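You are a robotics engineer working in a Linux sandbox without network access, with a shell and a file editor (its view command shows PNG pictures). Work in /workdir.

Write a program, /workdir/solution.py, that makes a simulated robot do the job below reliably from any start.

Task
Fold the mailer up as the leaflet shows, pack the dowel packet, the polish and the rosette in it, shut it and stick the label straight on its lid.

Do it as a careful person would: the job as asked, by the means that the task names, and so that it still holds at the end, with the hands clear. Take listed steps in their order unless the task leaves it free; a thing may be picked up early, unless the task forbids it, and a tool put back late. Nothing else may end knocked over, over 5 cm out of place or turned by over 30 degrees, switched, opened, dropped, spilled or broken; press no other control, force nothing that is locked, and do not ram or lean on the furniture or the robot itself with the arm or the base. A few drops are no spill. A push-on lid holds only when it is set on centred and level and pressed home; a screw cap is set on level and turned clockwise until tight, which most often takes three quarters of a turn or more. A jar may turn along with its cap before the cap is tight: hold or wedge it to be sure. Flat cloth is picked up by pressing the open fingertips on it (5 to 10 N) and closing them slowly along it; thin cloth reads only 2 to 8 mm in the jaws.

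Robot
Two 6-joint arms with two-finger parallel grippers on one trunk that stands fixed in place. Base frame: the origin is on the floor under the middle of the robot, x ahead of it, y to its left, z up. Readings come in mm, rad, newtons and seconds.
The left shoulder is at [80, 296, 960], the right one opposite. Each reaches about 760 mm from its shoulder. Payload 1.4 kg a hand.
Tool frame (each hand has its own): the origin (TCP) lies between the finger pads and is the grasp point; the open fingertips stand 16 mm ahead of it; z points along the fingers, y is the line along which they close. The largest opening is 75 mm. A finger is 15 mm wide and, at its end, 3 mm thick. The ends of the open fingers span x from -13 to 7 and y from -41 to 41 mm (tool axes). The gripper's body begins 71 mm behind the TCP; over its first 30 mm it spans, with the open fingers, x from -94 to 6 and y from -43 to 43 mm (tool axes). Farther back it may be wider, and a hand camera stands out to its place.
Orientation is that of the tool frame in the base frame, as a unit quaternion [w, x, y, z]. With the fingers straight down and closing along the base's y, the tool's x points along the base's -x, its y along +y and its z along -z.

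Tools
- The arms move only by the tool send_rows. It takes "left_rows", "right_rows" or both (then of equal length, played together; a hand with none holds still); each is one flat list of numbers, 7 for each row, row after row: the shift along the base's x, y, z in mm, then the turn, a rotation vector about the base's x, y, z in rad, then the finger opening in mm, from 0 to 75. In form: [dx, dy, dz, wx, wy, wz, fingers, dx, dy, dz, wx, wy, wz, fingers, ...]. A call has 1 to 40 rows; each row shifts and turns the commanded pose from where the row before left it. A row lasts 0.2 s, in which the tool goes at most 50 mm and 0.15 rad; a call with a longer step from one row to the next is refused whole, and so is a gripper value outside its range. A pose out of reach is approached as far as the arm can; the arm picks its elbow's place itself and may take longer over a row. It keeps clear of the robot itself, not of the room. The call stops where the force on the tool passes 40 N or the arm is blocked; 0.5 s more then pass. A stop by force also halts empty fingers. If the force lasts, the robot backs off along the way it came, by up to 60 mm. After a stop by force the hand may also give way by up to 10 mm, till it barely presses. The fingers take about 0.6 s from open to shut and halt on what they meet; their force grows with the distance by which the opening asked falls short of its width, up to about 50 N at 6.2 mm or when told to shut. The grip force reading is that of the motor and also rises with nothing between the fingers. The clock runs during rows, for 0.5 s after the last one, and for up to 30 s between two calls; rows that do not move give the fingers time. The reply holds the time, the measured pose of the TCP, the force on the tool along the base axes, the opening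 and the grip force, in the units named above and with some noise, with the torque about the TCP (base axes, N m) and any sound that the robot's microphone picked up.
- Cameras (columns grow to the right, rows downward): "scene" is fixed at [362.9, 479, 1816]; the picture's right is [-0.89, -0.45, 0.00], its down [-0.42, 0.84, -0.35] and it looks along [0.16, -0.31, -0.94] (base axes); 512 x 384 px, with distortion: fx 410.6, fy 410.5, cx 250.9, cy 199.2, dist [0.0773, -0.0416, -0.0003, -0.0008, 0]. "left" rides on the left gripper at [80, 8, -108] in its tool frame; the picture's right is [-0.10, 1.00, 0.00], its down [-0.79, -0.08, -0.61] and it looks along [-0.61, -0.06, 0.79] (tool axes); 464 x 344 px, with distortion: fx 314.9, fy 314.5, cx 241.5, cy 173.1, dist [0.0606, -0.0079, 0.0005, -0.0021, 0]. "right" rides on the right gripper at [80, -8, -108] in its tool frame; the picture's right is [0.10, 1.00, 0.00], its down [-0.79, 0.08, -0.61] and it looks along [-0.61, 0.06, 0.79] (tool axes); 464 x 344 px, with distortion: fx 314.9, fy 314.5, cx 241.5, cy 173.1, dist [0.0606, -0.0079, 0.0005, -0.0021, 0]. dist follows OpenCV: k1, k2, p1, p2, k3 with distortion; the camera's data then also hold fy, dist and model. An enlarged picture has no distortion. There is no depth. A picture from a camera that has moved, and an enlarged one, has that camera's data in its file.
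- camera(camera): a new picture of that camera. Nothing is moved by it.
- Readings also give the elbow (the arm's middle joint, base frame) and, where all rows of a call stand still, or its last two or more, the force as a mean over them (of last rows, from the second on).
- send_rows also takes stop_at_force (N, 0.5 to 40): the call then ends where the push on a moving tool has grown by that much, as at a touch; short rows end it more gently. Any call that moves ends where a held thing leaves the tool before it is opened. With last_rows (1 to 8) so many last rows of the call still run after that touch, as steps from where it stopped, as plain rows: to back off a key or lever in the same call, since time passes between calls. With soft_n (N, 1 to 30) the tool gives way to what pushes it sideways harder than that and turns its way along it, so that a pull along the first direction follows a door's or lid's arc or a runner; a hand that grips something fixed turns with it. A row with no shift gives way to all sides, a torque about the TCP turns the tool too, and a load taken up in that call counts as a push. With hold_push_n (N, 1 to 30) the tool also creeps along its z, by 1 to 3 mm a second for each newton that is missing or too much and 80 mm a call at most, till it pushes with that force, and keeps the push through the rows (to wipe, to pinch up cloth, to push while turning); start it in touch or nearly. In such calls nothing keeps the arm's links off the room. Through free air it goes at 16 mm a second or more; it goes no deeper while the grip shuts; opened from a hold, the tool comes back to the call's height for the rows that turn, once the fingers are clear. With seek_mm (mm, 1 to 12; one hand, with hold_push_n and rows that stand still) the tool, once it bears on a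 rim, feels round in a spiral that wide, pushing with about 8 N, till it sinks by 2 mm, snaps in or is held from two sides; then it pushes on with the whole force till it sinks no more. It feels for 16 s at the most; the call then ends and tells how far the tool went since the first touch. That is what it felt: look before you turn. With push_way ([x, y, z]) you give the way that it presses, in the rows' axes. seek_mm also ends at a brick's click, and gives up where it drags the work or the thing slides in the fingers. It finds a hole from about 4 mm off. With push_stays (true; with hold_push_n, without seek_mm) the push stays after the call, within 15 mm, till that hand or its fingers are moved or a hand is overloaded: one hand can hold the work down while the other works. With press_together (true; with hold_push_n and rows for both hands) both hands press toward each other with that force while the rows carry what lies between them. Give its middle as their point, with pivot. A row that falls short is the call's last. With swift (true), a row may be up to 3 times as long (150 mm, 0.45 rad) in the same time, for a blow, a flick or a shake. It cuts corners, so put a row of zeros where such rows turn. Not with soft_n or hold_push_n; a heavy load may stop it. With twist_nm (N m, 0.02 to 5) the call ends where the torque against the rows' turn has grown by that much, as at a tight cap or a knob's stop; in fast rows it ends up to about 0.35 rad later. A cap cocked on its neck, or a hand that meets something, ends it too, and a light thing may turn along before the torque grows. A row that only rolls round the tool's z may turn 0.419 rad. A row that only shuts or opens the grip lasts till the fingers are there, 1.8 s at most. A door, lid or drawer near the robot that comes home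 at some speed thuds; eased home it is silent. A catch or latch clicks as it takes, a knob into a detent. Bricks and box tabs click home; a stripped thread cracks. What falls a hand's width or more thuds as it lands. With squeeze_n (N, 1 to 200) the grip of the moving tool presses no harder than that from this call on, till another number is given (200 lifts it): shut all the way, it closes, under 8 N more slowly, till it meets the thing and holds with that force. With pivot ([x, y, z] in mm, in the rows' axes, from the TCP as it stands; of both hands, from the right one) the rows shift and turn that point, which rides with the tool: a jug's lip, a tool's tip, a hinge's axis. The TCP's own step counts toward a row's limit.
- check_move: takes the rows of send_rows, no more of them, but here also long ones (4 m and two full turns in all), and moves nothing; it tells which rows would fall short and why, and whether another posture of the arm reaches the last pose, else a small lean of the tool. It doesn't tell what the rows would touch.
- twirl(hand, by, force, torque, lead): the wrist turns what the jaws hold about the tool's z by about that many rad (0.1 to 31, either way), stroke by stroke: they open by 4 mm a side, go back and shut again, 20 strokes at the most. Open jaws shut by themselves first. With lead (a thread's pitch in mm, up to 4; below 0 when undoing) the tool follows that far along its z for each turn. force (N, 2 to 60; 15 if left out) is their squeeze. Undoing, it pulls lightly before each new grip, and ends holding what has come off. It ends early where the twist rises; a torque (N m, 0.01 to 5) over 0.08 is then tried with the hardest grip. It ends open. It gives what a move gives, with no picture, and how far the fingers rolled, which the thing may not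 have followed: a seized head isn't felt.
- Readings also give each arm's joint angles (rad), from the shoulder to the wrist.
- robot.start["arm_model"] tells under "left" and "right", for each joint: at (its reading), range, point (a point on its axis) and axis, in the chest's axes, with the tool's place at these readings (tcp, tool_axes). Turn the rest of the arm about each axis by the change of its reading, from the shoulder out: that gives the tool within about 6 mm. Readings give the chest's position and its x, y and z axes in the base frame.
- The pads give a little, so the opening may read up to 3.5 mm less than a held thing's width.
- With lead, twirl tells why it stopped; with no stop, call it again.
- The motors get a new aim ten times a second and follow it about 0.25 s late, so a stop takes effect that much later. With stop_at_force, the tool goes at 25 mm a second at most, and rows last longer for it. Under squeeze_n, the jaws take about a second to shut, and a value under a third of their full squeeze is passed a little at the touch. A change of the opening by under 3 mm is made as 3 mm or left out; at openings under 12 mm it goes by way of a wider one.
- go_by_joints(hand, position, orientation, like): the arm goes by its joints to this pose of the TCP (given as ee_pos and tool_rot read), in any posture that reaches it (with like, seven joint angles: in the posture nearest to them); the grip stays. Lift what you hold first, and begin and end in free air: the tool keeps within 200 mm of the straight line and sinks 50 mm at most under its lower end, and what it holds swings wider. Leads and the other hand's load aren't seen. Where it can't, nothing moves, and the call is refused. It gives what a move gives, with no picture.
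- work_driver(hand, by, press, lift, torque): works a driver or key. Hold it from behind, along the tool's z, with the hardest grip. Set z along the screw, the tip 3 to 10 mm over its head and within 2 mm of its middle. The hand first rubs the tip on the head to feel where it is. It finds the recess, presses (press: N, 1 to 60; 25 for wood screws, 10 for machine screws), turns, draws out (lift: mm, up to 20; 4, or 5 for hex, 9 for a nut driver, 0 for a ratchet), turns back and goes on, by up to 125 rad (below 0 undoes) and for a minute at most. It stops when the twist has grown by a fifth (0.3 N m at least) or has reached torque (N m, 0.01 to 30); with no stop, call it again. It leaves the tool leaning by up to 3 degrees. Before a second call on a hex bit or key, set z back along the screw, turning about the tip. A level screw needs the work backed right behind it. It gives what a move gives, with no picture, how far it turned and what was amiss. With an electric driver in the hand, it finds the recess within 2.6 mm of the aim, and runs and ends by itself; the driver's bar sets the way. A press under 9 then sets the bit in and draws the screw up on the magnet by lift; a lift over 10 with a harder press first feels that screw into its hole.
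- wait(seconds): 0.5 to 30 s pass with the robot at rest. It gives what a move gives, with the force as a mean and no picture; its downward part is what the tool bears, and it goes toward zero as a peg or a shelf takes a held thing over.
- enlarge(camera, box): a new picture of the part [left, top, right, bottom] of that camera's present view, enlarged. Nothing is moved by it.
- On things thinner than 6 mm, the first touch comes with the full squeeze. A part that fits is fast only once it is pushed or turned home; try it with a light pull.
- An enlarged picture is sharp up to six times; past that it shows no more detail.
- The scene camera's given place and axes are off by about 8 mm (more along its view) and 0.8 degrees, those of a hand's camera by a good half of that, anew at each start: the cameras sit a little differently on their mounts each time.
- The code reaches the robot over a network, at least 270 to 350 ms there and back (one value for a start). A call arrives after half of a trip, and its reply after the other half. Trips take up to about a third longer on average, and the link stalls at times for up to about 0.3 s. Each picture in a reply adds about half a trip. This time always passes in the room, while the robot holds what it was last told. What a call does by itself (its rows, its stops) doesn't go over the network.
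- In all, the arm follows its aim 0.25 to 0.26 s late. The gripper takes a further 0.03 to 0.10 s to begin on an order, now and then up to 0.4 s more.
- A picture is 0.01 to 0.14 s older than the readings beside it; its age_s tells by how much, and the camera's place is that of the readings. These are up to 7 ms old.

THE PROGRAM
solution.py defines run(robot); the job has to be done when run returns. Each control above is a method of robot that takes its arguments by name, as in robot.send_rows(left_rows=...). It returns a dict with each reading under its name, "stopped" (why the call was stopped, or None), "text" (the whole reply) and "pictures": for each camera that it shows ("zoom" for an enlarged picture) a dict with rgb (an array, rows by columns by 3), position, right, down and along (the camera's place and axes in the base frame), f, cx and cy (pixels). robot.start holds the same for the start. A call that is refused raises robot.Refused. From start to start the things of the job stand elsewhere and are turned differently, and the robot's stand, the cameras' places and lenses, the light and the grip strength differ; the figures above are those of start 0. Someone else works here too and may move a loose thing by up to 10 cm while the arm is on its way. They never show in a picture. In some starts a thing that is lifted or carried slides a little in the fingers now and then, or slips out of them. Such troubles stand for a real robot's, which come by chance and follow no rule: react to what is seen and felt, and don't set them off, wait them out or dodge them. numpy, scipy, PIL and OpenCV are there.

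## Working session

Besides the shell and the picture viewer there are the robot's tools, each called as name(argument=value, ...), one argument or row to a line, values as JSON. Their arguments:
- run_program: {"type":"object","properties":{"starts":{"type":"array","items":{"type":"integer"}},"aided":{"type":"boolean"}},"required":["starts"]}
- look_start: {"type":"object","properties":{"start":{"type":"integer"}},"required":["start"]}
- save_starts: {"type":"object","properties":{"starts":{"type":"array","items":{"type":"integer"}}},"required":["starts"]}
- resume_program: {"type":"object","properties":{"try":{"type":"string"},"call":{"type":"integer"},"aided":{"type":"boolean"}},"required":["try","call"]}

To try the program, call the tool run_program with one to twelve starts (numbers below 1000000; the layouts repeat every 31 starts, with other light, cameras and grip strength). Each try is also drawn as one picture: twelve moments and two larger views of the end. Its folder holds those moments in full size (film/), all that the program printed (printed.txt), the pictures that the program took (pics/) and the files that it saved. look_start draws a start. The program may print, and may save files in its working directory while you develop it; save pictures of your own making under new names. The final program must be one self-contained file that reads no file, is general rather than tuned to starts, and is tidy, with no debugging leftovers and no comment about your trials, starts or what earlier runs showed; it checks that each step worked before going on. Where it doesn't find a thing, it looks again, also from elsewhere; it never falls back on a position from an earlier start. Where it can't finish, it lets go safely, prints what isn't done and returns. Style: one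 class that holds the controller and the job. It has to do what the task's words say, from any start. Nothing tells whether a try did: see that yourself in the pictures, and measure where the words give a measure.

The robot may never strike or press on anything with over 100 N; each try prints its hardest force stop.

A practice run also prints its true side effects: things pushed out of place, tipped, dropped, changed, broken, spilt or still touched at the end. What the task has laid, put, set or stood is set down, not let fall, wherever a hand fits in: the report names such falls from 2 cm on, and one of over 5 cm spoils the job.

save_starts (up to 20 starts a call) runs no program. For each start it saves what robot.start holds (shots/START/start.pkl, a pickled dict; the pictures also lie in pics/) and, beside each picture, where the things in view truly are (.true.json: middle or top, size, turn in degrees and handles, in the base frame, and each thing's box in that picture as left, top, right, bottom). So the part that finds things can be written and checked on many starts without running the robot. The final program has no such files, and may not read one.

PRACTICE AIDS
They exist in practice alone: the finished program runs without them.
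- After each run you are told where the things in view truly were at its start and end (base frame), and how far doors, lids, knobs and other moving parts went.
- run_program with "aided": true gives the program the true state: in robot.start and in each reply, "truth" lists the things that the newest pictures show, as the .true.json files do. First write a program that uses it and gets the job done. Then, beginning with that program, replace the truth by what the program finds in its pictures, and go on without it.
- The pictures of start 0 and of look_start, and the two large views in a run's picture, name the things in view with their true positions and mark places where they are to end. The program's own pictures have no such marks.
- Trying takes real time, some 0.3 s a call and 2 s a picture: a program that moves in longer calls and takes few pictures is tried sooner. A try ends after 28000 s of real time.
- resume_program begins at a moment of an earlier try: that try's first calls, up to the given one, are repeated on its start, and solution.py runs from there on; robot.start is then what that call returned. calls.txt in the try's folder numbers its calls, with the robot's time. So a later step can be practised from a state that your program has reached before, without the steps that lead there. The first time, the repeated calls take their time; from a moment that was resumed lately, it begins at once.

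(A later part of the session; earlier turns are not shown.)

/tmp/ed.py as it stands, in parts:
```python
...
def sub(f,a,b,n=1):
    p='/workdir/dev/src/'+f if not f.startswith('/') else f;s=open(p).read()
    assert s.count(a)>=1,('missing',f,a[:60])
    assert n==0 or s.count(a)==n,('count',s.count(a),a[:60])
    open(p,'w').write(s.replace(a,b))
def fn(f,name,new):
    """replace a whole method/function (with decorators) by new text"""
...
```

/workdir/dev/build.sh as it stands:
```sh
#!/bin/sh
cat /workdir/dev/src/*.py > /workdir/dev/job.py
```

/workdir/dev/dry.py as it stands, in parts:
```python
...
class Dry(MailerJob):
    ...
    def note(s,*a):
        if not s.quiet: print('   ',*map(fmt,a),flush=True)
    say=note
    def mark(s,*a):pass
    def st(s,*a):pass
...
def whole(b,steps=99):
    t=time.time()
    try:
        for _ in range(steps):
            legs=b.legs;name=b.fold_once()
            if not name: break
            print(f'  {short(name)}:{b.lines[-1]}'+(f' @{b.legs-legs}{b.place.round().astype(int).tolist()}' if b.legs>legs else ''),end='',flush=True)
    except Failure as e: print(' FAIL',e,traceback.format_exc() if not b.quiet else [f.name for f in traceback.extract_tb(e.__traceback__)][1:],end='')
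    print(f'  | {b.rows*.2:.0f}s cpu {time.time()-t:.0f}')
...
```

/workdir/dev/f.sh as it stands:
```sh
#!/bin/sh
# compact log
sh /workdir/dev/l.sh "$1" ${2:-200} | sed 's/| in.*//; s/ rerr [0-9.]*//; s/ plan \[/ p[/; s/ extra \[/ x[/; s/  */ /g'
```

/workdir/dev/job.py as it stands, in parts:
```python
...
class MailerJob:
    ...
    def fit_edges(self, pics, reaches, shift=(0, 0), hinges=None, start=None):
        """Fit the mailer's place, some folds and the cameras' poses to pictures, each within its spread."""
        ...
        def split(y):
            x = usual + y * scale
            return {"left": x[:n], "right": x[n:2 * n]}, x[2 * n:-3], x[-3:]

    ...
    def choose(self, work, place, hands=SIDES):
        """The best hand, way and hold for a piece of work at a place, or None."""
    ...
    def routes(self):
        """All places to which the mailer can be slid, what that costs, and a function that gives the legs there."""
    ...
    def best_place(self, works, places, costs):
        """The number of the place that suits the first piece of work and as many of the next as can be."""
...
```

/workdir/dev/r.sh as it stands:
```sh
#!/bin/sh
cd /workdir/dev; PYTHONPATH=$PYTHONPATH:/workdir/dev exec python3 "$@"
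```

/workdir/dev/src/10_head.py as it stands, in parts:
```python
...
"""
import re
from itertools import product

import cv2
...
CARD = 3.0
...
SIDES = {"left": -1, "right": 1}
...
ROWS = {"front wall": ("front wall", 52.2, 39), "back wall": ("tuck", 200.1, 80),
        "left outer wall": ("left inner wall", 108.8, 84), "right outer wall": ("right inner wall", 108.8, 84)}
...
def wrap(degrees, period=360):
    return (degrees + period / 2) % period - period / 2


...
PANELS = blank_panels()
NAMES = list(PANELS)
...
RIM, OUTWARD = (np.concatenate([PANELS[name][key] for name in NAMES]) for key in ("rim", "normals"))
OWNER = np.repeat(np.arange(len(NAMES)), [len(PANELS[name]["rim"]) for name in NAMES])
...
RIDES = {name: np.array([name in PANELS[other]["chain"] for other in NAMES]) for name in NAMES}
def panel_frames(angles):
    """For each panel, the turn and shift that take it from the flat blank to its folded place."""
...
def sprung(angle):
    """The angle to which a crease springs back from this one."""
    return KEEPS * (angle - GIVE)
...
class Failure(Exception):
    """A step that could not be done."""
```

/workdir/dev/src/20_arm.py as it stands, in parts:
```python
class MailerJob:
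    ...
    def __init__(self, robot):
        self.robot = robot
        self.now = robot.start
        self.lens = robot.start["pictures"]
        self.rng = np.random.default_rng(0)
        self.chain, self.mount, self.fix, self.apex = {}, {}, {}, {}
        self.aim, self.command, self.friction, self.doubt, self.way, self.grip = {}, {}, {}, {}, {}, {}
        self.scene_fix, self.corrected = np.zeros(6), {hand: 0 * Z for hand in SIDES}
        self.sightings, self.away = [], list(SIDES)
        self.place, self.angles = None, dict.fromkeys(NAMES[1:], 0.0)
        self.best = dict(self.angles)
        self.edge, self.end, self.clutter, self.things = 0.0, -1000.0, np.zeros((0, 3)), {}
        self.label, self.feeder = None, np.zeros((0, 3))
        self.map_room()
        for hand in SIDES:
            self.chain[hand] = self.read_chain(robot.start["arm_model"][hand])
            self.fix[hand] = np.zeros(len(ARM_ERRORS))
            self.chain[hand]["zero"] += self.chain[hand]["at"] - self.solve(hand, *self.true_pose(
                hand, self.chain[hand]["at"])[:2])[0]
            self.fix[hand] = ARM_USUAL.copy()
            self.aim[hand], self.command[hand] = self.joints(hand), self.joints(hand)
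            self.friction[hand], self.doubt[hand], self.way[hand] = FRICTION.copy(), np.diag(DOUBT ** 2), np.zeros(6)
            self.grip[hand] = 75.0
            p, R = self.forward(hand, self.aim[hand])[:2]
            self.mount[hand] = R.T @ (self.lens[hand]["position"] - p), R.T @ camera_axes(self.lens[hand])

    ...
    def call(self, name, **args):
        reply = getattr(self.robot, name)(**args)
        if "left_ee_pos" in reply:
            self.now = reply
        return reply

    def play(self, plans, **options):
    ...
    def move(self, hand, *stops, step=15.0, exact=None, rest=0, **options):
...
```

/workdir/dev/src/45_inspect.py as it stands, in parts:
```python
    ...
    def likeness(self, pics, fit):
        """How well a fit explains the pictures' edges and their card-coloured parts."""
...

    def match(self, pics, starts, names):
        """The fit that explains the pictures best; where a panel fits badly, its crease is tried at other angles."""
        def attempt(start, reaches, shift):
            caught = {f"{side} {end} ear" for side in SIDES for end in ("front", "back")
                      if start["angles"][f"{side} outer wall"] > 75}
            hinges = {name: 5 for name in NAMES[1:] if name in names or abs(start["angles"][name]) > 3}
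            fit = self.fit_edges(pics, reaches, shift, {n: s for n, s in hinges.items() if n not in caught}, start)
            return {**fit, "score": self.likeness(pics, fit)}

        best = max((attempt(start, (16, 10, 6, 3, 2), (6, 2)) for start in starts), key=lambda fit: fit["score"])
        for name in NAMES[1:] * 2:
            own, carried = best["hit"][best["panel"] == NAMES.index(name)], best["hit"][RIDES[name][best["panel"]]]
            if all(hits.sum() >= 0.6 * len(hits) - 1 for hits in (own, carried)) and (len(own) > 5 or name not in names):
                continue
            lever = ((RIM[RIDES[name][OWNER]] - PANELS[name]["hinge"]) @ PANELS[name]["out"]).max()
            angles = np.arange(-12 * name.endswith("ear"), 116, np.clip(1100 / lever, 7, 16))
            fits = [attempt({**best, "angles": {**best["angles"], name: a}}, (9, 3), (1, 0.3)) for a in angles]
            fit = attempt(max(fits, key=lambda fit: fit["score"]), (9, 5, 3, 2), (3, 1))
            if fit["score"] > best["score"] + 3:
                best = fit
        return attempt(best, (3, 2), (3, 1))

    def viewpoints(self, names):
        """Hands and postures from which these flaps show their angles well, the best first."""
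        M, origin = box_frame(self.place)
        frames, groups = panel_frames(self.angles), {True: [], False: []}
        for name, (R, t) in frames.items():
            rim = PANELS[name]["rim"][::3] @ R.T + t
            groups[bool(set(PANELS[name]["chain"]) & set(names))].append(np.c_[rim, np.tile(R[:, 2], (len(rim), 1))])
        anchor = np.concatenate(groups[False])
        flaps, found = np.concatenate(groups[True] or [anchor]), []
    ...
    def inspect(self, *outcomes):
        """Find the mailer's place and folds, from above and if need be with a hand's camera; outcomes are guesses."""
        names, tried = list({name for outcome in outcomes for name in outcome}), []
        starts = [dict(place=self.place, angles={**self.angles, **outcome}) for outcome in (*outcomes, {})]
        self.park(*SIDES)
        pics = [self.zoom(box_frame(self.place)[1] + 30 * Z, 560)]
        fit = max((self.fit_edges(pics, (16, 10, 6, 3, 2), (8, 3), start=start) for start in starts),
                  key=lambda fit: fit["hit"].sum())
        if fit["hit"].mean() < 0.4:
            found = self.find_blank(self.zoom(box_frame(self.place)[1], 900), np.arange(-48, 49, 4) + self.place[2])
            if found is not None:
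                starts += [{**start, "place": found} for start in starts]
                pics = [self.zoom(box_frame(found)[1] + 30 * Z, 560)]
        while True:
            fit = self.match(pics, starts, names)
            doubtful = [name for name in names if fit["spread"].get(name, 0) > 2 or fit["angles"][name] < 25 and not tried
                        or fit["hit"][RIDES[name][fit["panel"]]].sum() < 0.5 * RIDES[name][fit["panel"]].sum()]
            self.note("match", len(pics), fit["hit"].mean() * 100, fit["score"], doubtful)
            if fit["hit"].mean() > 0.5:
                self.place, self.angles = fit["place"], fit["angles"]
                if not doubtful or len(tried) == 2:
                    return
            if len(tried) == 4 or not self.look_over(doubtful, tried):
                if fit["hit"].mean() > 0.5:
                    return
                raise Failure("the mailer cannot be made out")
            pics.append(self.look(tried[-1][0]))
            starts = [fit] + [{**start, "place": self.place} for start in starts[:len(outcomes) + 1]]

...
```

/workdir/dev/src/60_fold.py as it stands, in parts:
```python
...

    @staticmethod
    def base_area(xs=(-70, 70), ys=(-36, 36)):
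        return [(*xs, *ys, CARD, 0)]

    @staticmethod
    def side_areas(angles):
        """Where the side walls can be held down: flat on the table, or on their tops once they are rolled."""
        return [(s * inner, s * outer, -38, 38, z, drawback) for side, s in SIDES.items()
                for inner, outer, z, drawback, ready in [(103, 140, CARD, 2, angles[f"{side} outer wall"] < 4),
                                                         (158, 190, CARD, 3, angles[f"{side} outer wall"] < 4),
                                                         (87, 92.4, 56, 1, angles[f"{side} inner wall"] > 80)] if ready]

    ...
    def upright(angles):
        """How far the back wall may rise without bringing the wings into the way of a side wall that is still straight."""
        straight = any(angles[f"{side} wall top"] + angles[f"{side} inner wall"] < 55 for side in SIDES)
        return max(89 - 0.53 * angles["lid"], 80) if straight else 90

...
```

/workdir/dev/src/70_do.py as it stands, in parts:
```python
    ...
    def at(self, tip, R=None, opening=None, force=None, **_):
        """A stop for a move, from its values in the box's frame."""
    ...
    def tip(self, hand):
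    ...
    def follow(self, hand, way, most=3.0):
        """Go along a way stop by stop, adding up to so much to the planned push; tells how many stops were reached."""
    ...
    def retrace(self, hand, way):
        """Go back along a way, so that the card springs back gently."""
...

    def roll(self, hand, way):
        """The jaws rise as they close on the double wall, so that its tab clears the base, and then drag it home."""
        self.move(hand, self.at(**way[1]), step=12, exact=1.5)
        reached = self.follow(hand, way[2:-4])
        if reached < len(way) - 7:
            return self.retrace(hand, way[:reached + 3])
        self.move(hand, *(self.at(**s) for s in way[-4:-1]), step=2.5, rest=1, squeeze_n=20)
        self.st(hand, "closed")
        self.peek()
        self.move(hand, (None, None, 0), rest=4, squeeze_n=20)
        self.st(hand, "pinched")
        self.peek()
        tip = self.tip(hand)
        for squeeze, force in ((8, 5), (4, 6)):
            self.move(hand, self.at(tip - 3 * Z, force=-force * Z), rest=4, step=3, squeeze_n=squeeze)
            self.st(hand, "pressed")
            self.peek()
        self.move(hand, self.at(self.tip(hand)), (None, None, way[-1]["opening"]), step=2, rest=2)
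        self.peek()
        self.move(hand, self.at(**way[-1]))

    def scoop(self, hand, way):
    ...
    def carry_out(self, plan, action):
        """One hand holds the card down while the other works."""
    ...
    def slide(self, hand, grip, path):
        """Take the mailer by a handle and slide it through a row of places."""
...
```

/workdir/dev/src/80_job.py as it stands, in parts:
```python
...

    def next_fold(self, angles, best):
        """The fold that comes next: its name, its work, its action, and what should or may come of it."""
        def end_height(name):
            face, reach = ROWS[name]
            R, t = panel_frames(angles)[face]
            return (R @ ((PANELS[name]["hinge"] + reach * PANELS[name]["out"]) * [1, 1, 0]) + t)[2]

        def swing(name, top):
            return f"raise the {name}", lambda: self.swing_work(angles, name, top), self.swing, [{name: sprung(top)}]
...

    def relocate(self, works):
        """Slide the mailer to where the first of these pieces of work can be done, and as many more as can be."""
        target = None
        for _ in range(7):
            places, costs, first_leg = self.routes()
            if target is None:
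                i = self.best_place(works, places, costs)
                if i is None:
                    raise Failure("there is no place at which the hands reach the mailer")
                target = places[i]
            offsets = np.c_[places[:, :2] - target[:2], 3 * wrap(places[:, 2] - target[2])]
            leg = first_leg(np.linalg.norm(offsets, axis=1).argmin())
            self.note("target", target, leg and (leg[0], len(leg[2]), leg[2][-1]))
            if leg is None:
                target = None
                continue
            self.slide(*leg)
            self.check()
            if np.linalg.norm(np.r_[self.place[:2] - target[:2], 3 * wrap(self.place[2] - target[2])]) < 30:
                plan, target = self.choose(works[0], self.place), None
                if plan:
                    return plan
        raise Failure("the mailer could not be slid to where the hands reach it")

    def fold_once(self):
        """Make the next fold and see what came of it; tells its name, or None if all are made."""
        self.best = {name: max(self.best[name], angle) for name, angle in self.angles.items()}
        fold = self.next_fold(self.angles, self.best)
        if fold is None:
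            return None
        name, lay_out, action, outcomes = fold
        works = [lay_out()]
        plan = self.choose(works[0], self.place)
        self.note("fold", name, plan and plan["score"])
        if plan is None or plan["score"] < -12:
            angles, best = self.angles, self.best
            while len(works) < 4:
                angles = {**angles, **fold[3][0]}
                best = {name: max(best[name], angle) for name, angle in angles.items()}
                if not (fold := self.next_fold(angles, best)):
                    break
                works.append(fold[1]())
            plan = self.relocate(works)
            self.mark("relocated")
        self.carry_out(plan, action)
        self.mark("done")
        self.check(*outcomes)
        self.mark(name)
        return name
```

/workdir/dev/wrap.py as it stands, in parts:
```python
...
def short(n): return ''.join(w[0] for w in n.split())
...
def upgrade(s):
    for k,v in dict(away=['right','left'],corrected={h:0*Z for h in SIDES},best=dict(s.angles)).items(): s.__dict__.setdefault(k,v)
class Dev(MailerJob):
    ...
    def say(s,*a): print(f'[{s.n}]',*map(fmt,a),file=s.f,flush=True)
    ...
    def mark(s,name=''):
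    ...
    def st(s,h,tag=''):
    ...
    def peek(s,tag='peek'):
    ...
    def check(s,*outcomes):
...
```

View /workdir/pics/leaf.png

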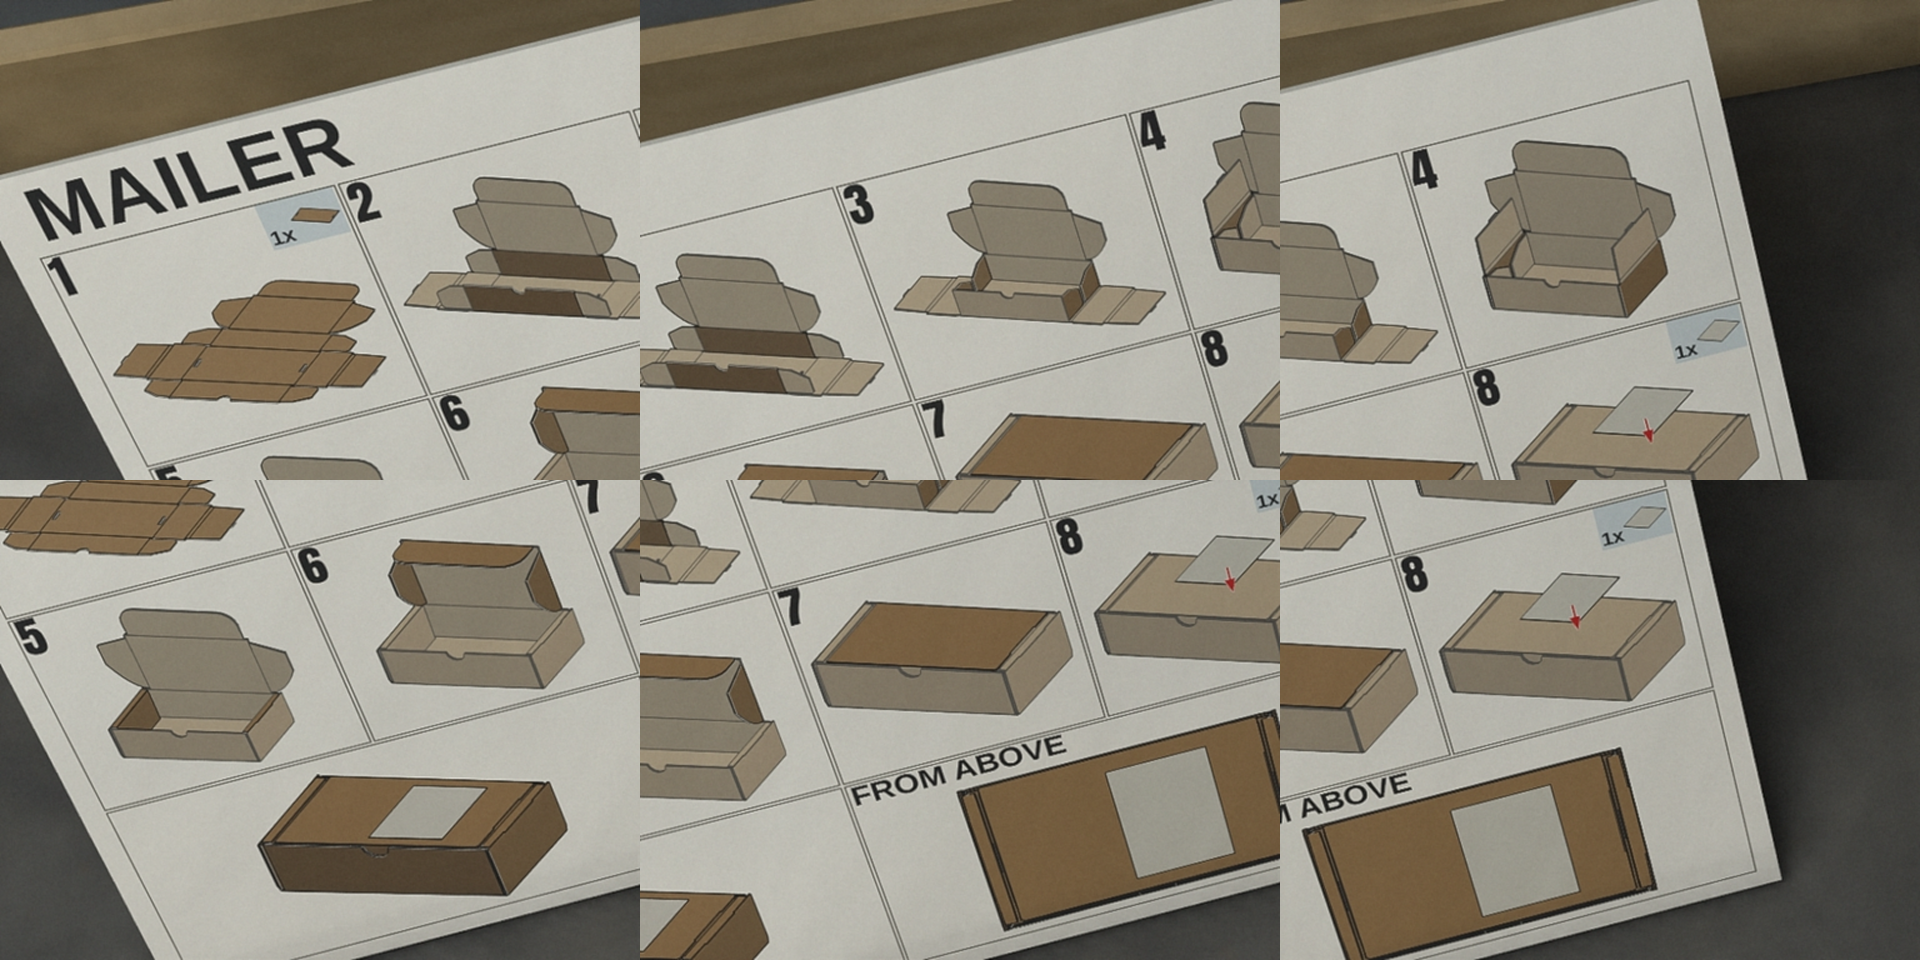

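```bash
cd /workdir/dev; sh f.sh 068 | tail -70 | cut -c1-190; cat l.sh; ls /workdir/runs | tail -3
```

```text
/workdir/runs/068_start20
[1030] plan right (4.5, -24, 45, -25, 1) -3.9 [-20.5, -24.2, 5.5] [0.3, 0.3, -0.9] [-0.9, 0.0, -0.3] 0.0 15.0
[1033] refine left [-0.8, -3.1, -0.6] 197.5 271
[1035] hold l tipM [-25.8, -27.8, 1.3] err [-5.4, -3.5, -4.2] F [-0.5, 0.7, 17.6] g 0.0
[1037] refine right [0.3, 0.8, -1.1] 108.9 212
[1039] [15] p[ 0. -0. -0.1] x[0. 0. 0.] r tipM [111.5, -21.5, 34.5] err [-0.3, 2.5, 2.8] F [0.6, -1.2, -0.2] g 71.6
[1040] rfe=94 fw=80 row=18 rwt=72 riw=1 lfe=88 rbe=77 bw=78 low=51 lbe=88 
[1041] [33] p[-0.2 0. 0.4] x[-0. -0.1 -0.4] r tipM [106.0, -24.0, 43.9] err [-0.3, 0.0, -4.3] F [0.1, 1.4, -2.0] g 71.6
[1042] rfe=94 fw=80 row=29 rwt=72 riw=1 lfe=88 rbe=77 bw=78 low=51 lbe=88 
[1043] [52] p[-0.7 0. 0.6] x[ 0.7 -0.8 0.8] r tipM [96.6, -25.3, 56.5] err [0.3, -1.3, -3.5] F [1.8, 0.1, -2.1] g 71.6
[1044] rfe=94 fw=80 row=46 rwt=72 riw=1 lfe=88 rbe=77 bw=78 low=51 lbe=88 
[1045] [70] p[-1.4 0. 0.5] x[ 0.9 -1. 1.5] r tipM [82.8, -25.4, 63.3] err [-0.2, -1.4, -1.5] F [0.6, 0.0, -2.6] g 71.6
[1046] rfe=94 fw=80 row=66 rwt=72 riw=1 lfe=88 rbe=83 bw=78 low=51 lbe=88 
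[1047] [88] p[-2. 0. 0.1] x[ 1.1 -1. 1.7] r tipM [68.0, -25.3, 64.7] err [-0.4, -1.3, -1.2] F [1.5, -0.0, -1.7] g 71.9
[1048] rfe=94 fw=80 row=85 rwt=72 riw=1 lfe=88 rbe=88 bw=78 low=51 lbe=88 
[1049] [89, 72, 2] p[-1.5 0. -0. ] x[ 1.2 -0.9 2. ] r tipM [75.2, -25.9, 65.3] err [0.8, -1.9, -3.3] F [1.0, -1.2, -2.5] g 50.8
[1050] rfe=94 fw=80 row=87 rwt=68 riw=1 lfe=88 rbe=93 bw=79 low=51 lbe=88 
[1051] [89, 74, 15] p[-1.5 0. -0.4] x[ 1.3 -1. 2.5] r tipM [70.6, -22.1, 57.1] err [-1.8, 1.9, 7.5] F [1.8, -2.4, 1.8] g 53.9
[1052] rfe=94 fw=80 row=89 rwt=73 riw=2 lfe=88 rbe=95 bw=79 low=51 lbe=88 
[1053] [89, 75, 29] p[-1.3 0. -0.9] x[ 0.8 -0.3 0.7] r tipM [70.3, -21.5, 45.5] err [-1.6, 2.5, 4.8] F [1.3, -2.3, 2.2] g 53.9
[1054] rfe=94 fw=80 row=89 rwt=80 riw=13 lfe=88 rbe=95 bw=80 low=51 lbe=88 
[1055] [89, 77, 43] p[-0.9 0. -1.2] x[ 0.6 -0.1 -0.3] r tipM [71.6, -21.2, 36.3] err [-1.3, 2.8, 4.4] F [1.3, -2.3, 4.6] g 49.0
[1056] rfe=96 fw=81 row=90 rwt=81 riw=27 lfe=88 rbe=96 bw=81 low=51 lbe=88 
[1057] [89, 78, 56] p[-0.3 0. -1.3] x[ 0.5 0.1 -1.2] r tipM [74.3, -20.3, 27.3] err [-1.2, 3.7, 3.3] F [1.2, -1.3, 3.1] g 41.9
[1058] rfe=96 fw=81 row=90 rwt=81 riw=46 lfe=88 rbe=96 bw=81 low=51 lbe=88 
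[1059] [89, 80, 70] p[ 0.4 0. -1.1] x[ 0.5 -0. -1.6] r tipM [79.0, -21.5, 17.8] err [-0.5, 2.5, 0.3] F [-0.1, -0.7, 1.6] g 33.2
[1060] rfe=92 fw=82 row=89 rwt=84 riw=64 lfe=88 rbe=92 bw=82 low=51 lbe=88 
[1061] [89, 80, 70] p[ 0.4 0. -1.1] x[ 0.6 -0.4 -1.3] r tipM [83.8, -24.0, 12.9] err [4.2, -0.0, -4.6] F [-1.2, 0.5, 1.8] g 33.2
[1062] rfe=89 fw=82 row=88 rwt=87 riw=64 lfe=88 rbe=89 bw=82 low=51 lbe=88 
[1063] closed r tipM [88.3, -24.5, 19.4] err [-2.6, -0.5, -11.5] F [-2.3, 3.3, -4.5] g 14.3
[1064] peek rfe=89 fw=83 row=89 rwt=71 riw=103 lfe=88 rbe=89 bw=83 low=51 lbe=88 
[1065] pinched r tipM [90.8, -25.9, 19.8] err [-0.2, -1.8, -11.1] F [-1.3, 0.8, -8.6] g 8.7
[1066] peek rfe=89 fw=83 row=89 rwt=71 riw=108 lfe=88 rbe=89 bw=83 low=51 lbe=88 
[1067] pressed r tipM [88.5, -27.0, 15.8] err [-2.2, -1.1, -0.9] F [-0.3, -1.3, 12.3] g 8.7
[1068] peek rfe=89 fw=83 row=89 rwt=72 riw=107 lfe=88 rbe=89 bw=83 low=51 lbe=88 
[1069] pressed r tipM [90.5, -27.2, 14.4] err [-0.3, -1.3, -2.4] F [-0.3, 0.4, 11.1] g 8.7
[1070] peek rfe=89 fw=83 row=89 rwt=73 riw=107 lfe=88 rbe=89 bw=83 low=51 lbe=88 
[1071] TEXT heard: click
[1072] peek rfe=89 fw=88 row=89 rwt=82 riw=96 lfe=88 rbe=89 bw=86 low=51 lbe=88 
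[1076] MARK rolled t 2836.0
[1078] match 1 83.3 280.5 ['right inner wall', 'right wall top']
[1080] match 2 68.4 231.5 ['right inner wall', 'right wall top']
[1082] match 3 68.9 189.1 ['right inner wall', 'right wall top']
[1082] seen [419.6, 90.4, -72.7] fw=88 bw=90 l=5 t=1 lfe=98 rfe=94 lbe=90 rbe=84 lw=10 low=54 row=88 lwt=32 rwt=87 liw=81 riw=93 | true rfe=89 fw=88 row=89 rwt=82 riw=96 rbe=89 rw=0 l=6 t=0 
[1082] MARK seen t 2863.5
#!/bin/sh
d=$(ls -d /workdir/runs/${1:-*}* | tail -1); echo $d; cut -c1-${2:-260} $d/log.txt
066_start20
067_start20
068_start20
```

```bash
cd /workdir/dev; cat > /tmp/e.py <<'EOF'
from ed import *
fn('10_head.py','guesses','''
def side_wall(side, outer, bend):
    """A side wall's three angles, from the first and the sum of the other two."""
    top = np.interp(bend, (0, 75, 180), (0, 72, 83))
    return {f"{side} outer wall": outer, f"{side} wall top": top, f"{side} inner wall": bend - top}


def bend_of(angles, side):
    return angles[f"{side} wall top"] + angles[f"{side} inner wall"]


def locked(angles, side):
    return angles[f"{side} outer wall"] > 80 and bend_of(angles, side) > 160
''')
sub('10_head.py','import re\n','import re\nfrom collections import Counter\n')
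sub('20_arm.py','self.best = dict(self.angles)','self.best, self.tries, self.clicks = dict(self.angles), Counter(), 0')
sub('20_arm.py','''            self.now = reply
''','''            self.now = reply
            self.clicks += "click" in reply["text"]
''')
sub('/workdir/dev/wrap.py','best=dict(s.angles))','best=dict(s.angles),tries=Counter(),clicks=0)')
sub('60_fold.py','any(angles[f"{side} wall top"] + angles[f"{side} inner wall"] < 55 for side in SIDES)','any(bend_of(angles, side) < 55 for side in SIDES)')
sub('60_fold.py','(87, 92.4, 56, 1, angles[f"{side} inner wall"] > 80)] if ready]',']  if ready]')
fn('60_fold.py','side_areas','''
    @staticmethod
    def side_areas(angles):
        """Where the side walls can be held down while they lie flat."""
        return [(s * inner, s * outer, -38, 38, CARD, drawback) for side, s in SIDES.items()
                for inner, outer, drawback in ((103, 140, 2), (158, 190, 3))
                if angles[f"{side} outer wall"] < 4 and bend_of(angles, side) < 8]
''')
fn('70_do.py','roll','''
    def roll(self, hand, way):
        """The jaws rise as they close on the double wall, so that its tab clears the base, and pinch it till it clicks."""
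        self.move(hand, self.at(**way[1]), step=12, exact=1.5)
        reached, clicks = self.follow(hand, way[2:-4]), self.clicks
        if reached < len(way) - 7:
            return self.retrace(hand, way[:reached + 3])
        self.move(hand, *(self.at(**s) for s in way[-4:-1]), step=2.5, rest=1, squeeze_n=20)
        for pinch in range(3):
            self.move(hand, (None, None, 0), rest=4, squeeze_n=20)
            self.st(hand, "pinched")
            self.peek()
            self.move(hand, self.at(self.tip(hand), force=-4 * Z), rest=2, step=3, squeeze_n=8)
            self.move(hand, self.at(self.tip(hand)), (None, None, 15), step=1.5, rest=2)
            self.st(hand, "eased")
            self.peek()
            if self.clicks > clicks:
                break
            self.move(hand, self.at(self.tip(hand) + 5 * Z, None, 18), step=3)
        self.move(hand, (None, None, way[-1]["opening"]), self.at(**way[-1]), step=8, squeeze_n=200)
''')
fn('45_inspect.py','match','''
    def match(self, pics, starts, names):
        """The fit that explains the pictures best; where a panel fits badly, its crease is tried at other angles."""
        def attempt(start, reaches, shift):
            angles, hinges = dict(start["angles"]), {}
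            for side in SIDES:
                angles.update(side_wall(side, angles[f"{side} outer wall"], bend_of(angles, side)))
            for name in creases:
                caught = name.endswith("ear") and locked(angles, name.split()[0])
                if not caught and (name in names or max(abs(angles[n]) for n in (name, name.replace("inner wall", "wall top"))) > 3):
                    hinges[name] = 5
            fit = self.fit_edges(pics, reaches, shift, hinges, {**start, "angles": angles})
            return {**fit, "score": self.likeness(pics, fit)}

        creases = [name for name in NAMES[1:] if not name.endswith("top")]
        best = max((attempt(start, (16, 10, 6, 3, 2), (6, 2)) for start in starts), key=lambda fit: fit["score"])
        for name in creases * 2:
            own, carried = best["hit"][best["panel"] == NAMES.index(name)], best["hit"][RIDES[name][best["panel"]]]
            if all(hits.sum() >= 0.6 * len(hits) - 1 for hits in (own, carried)) and (len(own) > 5 or name not in names):
                continue
            lever = ((RIM[RIDES[name][OWNER]] - PANELS[name]["hinge"]) @ PANELS[name]["out"]).max()
            angles = np.arange(-12 * name.endswith("ear"), 116, np.clip(1100 / lever, 7, 16))
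            if name.endswith("inner wall"):
                angles = np.arange(0, 181, 15) - best["angles"][name.replace("inner wall", "wall top")]
            fits = [attempt({**best, "angles": {**best["angles"], name: a}}, (9, 3), (1, 0.3)) for a in angles]
            fit = attempt(max(fits, key=lambda fit: fit["score"]), (9, 5, 3, 2), (3, 1))
            if fit["score"] > best["score"] + 3:
                best = fit
        return attempt(best, (3, 2), (3, 1))
''')
sub('45_inspect.py','list({name for outcome in outcomes for name in outcome}), []','list({name for outcome in outcomes for name in outcome if not name.endswith("top")}), []')
sub('45_inspect.py','''            doubtful = [name for name in names if fit["spread"].get(name, 0) > 2 or fit["angles"][name] < 25 and not tried
''','''            doubtful = [name for name in names if fit["spread"].get(name, 0) > 2 + 3 * ("inner" in name)
                        or fit["angles"][name] < 25 and "inner" not in name and not tried
''')
fn('80_job.py','next_fold','''
    def next_folds(self, angles, best):
        """The folds that may come next: their names, their works, their actions, and what should or may come of them."""
        def end_height(name):
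            face, reach = ROWS[name]
            R, t = panel_frames(angles)[face]
            return (R @ ((PANELS[name]["hinge"] + reach * PANELS[name]["out"]) * [1, 1, 0]) + t)[2]

        def fold(name, work, action, *outcomes):
            return name, lambda: work[0](angles, *work[1:]), action, outcomes

        def swing(name, top):
            return fold(f"raise the {name}", (self.swing_work, name, top), self.swing, {name: sprung(top)})

        def side_fold(side):
            outer, bend = f"{side} outer wall", bend_of(angles, side)
            if bend >= 55:
                return fold(f"roll the {outer}", (self.roll_work, side), self.roll,
                            side_wall(side, 89, 179), side_wall(side, 48, 115))
            if end_height(outer) < 7 and angles[outer] < 45:
                return fold(f"lift the {outer}", (self.scoop_work, outer), self.scoop, {outer: 12})
            return fold(f"crease the {outer}", (self.crease_work, side), self.crease,
                        side_wall(side, 18, 73), side_wall(side, 48, 20))

        if end_height("front wall") < 5.5:
            return [fold("lift the front wall", (self.notch_work,), self.lift_by_notch, {"front wall": 15})]
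        if best["front wall"] < 33:
            return [swing("front wall", 88)]
        if end_height("back wall") < 8:
            return [fold("lift the lid", (self.scoop_work, "back wall"), self.scoop, {"back wall": 0, "lid": 7})]
        if best["back wall"] < 82:
            return [swing("back wall", 158)]
        if best["front wall"] < 81:
            return [swing("front wall", 166)]
        sides = [side for side in SIDES if not locked(angles, side)]
        ears = [fold(f"turn in the {ear}", (self.ear_work, ear, 158), self.swing, {ear: 92, PANELS[ear]["parent"]: 68})
                for ear in (f"{side} {end} ear" for side in sides for end in ("back", "front")) if angles[ear] < 72]
        walls = [fold(name, (self.upright_work, wall), self.swing, {wall: 82})
                 for wall, least in (("back wall", 73), ("front wall", 76)) for name in [f"set the {wall} upright"]
                 if angles[wall] < least - 2 * self.tries[name] and len(sides) == 2]
        straight = [side for side in sides if bend_of(angles, side) < 55]
        return ears or walls or [side_fold(side) for side in straight or sides]
''')
fn('80_job.py','fold_once','''
    def outlook(self, count):
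        """The works of the folds ahead, if each comes out as it should."""
        angles, best, works = self.angles, self.best, []
        while len(works) < count and (folds := self.next_folds(angles, best)):
            works.append(folds[0][1]())
            angles = {**angles, **folds[0][3][0]}
            best = {name: max(best[name], angle) for name, angle in angles.items()}
        return works

    def fold_once(self):
        """Make one of the next folds, or slide the mailer to where that can be done; tells whether any was left."""
        self.best = {name: max(self.best[name], angle) for name, angle in self.angles.items()}
        folds = self.next_folds(self.angles, self.best)
        for name, lay_out, action, outcomes in folds:
            plan = self.choose(lay_out(), self.place)
            self.note("fold", name, plan and plan["score"])
            if plan and plan["score"] > -12 - 10 * self.tries["slide"]:
                self.tries[name] += 1
                self.tries["slide"] = 0
                self.carry_out(plan, action)
                self.mark("done")
                self.check(*outcomes)
                self.mark(name)
                return True
        if folds:
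            self.tries["slide"] += 1
            self.relocate(self.outlook(6))
            self.mark("relocated")
        return bool(folds)
''')
fn('80_job.py','relocate','''
    def relocate(self, works):
        """Slide the mailer to where the first of these pieces of work can be done, and as many more as can be."""
        places, costs, first_leg = self.routes()
        best = self.best_place(works, places, costs)
        if best is None:
            raise Failure("there is no place at which the hands reach the mailer")
        target = places[best]
        for _ in range(6):
            offsets = np.c_[places[:, :2] - target[:2], 3 * wrap(places[:, 2] - target[2])]
            leg = first_leg(np.linalg.norm(offsets, axis=1).argmin())
            self.note("target", target, leg and (leg[0], len(leg[2]), leg[2][-1]))
            if leg is None:
                return
            self.slide(*leg)
            self.check()
            if np.linalg.norm(np.r_[self.place[:2] - target[:2], 3 * wrap(self.place[2] - target[2])]) < 30:
                return
            places, costs, first_leg = self.routes()
''')
s=open('dry.py').read()
s=s.replace('''            legs=b.legs;name=b.fold_once()
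            if not name: break
            print(f'  {short(name)}:{b.lines[-1]}'+(f' @{b.legs-legs}{b.place.round().astype(int).tolist()}' if b.legs>legs else ''),end='',flush=True)''','''            legs=b.legs;n=len(b.lines)
            if not b.fold_once(): break
            if len(b.lines)>n: print(f'  {short(b.marked)}:{b.lines[-1]}',end='',flush=True)
            else: print(f' @{b.legs-legs}{b.place.round().astype(int).tolist()}',end='',flush=True)
            if b.tries['slide']>3: raise Failure('slides')''').replace("def mark(s,*a):pass","def mark(s,a=''):s.marked=a")
open('dry.py','w').write(s)
EOF
./r.sh /tmp/e.py && sh build.sh && time ./r.sh dry.py 053:635 2>&1 | grep -v "tipM" | cut -c1-200
```

```text
053:635 Traceback (most recent call last):
  File "/workdir/dev/dry.py", line 43, in <module>
    if ':' in a: r,n=a.split(':');whole(Dry(loadstate(r,int(n)),quiet=False))
                                  ~~~~~^^^^^^^^^^^^^^^^^^^^^^^^^^^^^^^^^^^^^^
  File "/workdir/dev/dry.py", line 34, in whole
    if not b.fold_once(): break
           ~~~~~~~~~~~^^
  File "/workdir/dev/job.py", line 1869, in fold_once
    folds = self.next_folds(self.angles, self.best)
  File "/workdir/dev/job.py", line 1819, in next_folds
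    if end_height("front wall") < 5.5:
       ~~~~~~~~~~^^^^^^^^^^^^^^
  File "/workdir/dev/job.py", line 1799, in end_height
    face, reach = ROWS[name]
    ^^^^^^^^^^^
ValueError: too many values to unpack (expected 2)
real	0m1.029s
user	0m0.755s
sys	0m0.258s
```

```bash
cd /workdir/dev; sed -i 's/face, reach = ROWS\[name\]/face, reach, _ = ROWS[name]/' src/80_job.py && sh build.sh && time ./r.sh dry.py 053:635 2>&1 | grep -v "tipM" | cut -c1-200
```

```text
053:635     fold set the front wall upright 8.2
    plan right (1.5, 75, (45, 20), 15, -1) 8.2 [-174.3, -6.3, 6.1] [0.4, 0.2, -0.9] [0.5, -0.9, 0.0] 62.0 16.1
  stfwu:r 8    fold lift the left outer wall 3.1
    plan left (3.0, -27, 24, -1) 3.1 [60.6, 7.7, 3.9] [-0.1, 0.3, -0.9] [0.2, -0.9, -0.4] 0.0 21.6
  ltlow:l 3    fold crease the left outer wall -4.7
    plan left (5.5, -24, 45, 35, -1) -4.7 [15.6, -1.3, 6.7] [-0.5, 0.2, -0.8] [0.2, -0.9, -0.3] 0.0 15.0
  ctlow:l -5    fold lift the right outer wall None
    best 232.2 4 40
    target [447.5, 148.8, 252.9] ('right', 7, array([ 447.47002728,  148.80940782, -107.07860871]))
 @1[447, 149, -107]    fold lift the right outer wall 8.2
    plan right (1.5, 27, -12, -1) 8.2 [-13.0, -4.2, 7.4] [0.1, 0.6, -0.8] [-1.0, 0.2, -0.0] 36.0 19.6
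  ltrow:r 8    fold crease the right outer wall 3.7
    plan right (4.5, -12, 45, -35, 1) 3.7 [-40.0, 6.1, 7.7] [-0.0, 0.7, -0.7] [-1.0, -0.0, 0.0] 36.0 15.0
  ctrow:r 4    fold roll the left outer wall -6.7
    plan left (4.5, -12, 45, 35, -1) -6.7 [50.7, -13.8, 6.5] [-0.1, 0.5, -0.9] [-0.9, 0.3, 0.2] 0.0 15.0
  rtlow:l -7    fold roll the right outer wall -10.1
    plan right (6.5, -12, 35, -35, 1) -10.1 [-23.6, 12.6, 8.0] [0.3, 0.7, -0.7] [-0.9, 0.4, -0.0] 0.0 15.0
  rtrow:r -10  | 622s cpu 52
real	0m52.858s
user	0m52.139s
sys	0m0.495s
```

```bash
cd /workdir; cat > solution.py <<'EOF'
import sys; sys.path.insert(0,'/workdir/dev')
from exp import *
def run(robot):
    b=Dev(robot,('053',635))
    try:
        for _ in range(11):
            if not b.fold_once(): break
    except Exception: b.say(traceback.format_exc())
EOF
```

```text
(no output)
```

resume_program(
  try="053_start20",
  call=635,
  aided=true,
)

```text
start 20: the program ran to its end; ended at 2660 s after 272 calls; force stops 0; side effects: none; picture: runs/069_start20/film.png
truly, at the start (base frame, mm): mailer middle [453.0, 93.0, 741.0], turned -108.0 degrees; dowel packet middle [427.0, -198.0, 750.0], turned 113.0 degrees; mailer inside top [456.0, 92.0, 743.0], turned -108.0 degrees; polish middle [323.0, -365.0, 749.0], turned -75.0 degrees; rosette middle [418.0, -281.0, 749.0], turned 3.0 degrees; label middle [587.0, -159.0, 815.0], turned -59.0 degrees; mailer right front ear middle [346.0, 10.0, 741.0], turned to -0.0 degrees (shut 90.0, open 0.0); mailer front wall middle [378.0, 117.0, 741.0], turned to 0.0 degrees (shut 90.0, open 0.0); mailer right outer wall middle [416.0, -21.0, 741.0], turned to -0.0 degrees (shut 90.0, open 0.0); mailer right wall top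 middle [407.0, -49.0, 741.0], turned to -0.0 degrees (shut 90.0, open 0.0); mailer right inner wall middle [398.0, -77.0, 741.0], turned to 0.0 degrees (shut 90.0, open 0.0); mailer left front ear middle [413.0, 224.0, 741.0], turned to -0.0 degrees (shut 90.0, open 0.0); mailer right back ear middle [492.0, -37.0, 741.0], turned to 0.0 degrees (shut 90.0, open 0.0); mailer back wall middle [527.0, 70.0, 741.0], turned to -0.0 degrees (shut 90.0, open 0.0); mailer left outer wall middle [489.0, 208.0, 741.0], turned to -0.0 degrees (shut 90.0, open 0.0); label feeder middle [624.0, -137.0, 777.0], turned -59.0 degrees
truly, at the end (base frame, mm): mailer middle [453.0, 135.0, 741.0], turned -110.0 degrees; dowel packet middle [427.0, -198.0, 750.0], turned 113.0 degrees; mailer inside top [457.0, 133.0, 743.0], turned -110.0 degrees; polish middle [323.0, -365.0, 749.0], turned -75.0 degrees; rosette middle [418.0, -281.0, 749.0], turned 3.0 degrees; label middle [587.0, -159.0, 815.0], turned -59.0 degrees; hinge packet middle [455.0, 485.0, 749.0], turned -98.0 degrees; glide packet middle [500.0, 390.0, 750.0], turned -86.0 degrees
truly, parts that move: mailer right front ear turns from 90 (shut) to 0 (open) degrees: -0 at the start, -0.9 to 166.2 on the way, 93.5 at the end; mailer front wall turns from 90 (shut) to 0 (open) degrees: 0 at the start, -0.1 to 142.2 on the way, 88.4 at the end; mailer right outer wall turns from 90 (shut) to 0 (open) degrees: -0 at the start, -0 to 91.7 on the way, 89.2 at the end; mailer right wall top turns from 90 (shut) to 0 (open) degrees: -0 at the start, -0.1 to 103.8 on the way, 59.4 at the end; mailer right inner wall turns from 90 (shut) to 0 (open) degrees: 0 at the start, -1.5 to 15.1 on the way, 4.5 at the end; mailer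 left front ear turns from 90 (shut) to 0 (open) degrees: -0 at the start, -11.9 to 162.7 on the way, 89.4 at the end; mailer right back ear turns from 90 (shut) to 0 (open) degrees: 0 at the start, -13.3 to 164.8 on the way, 78.9 at the end; mailer back wall turns from 90 (shut) to 0 (open) degrees: -0 at the start, -0 to 149.6 on the way, 88.5 at the end
```

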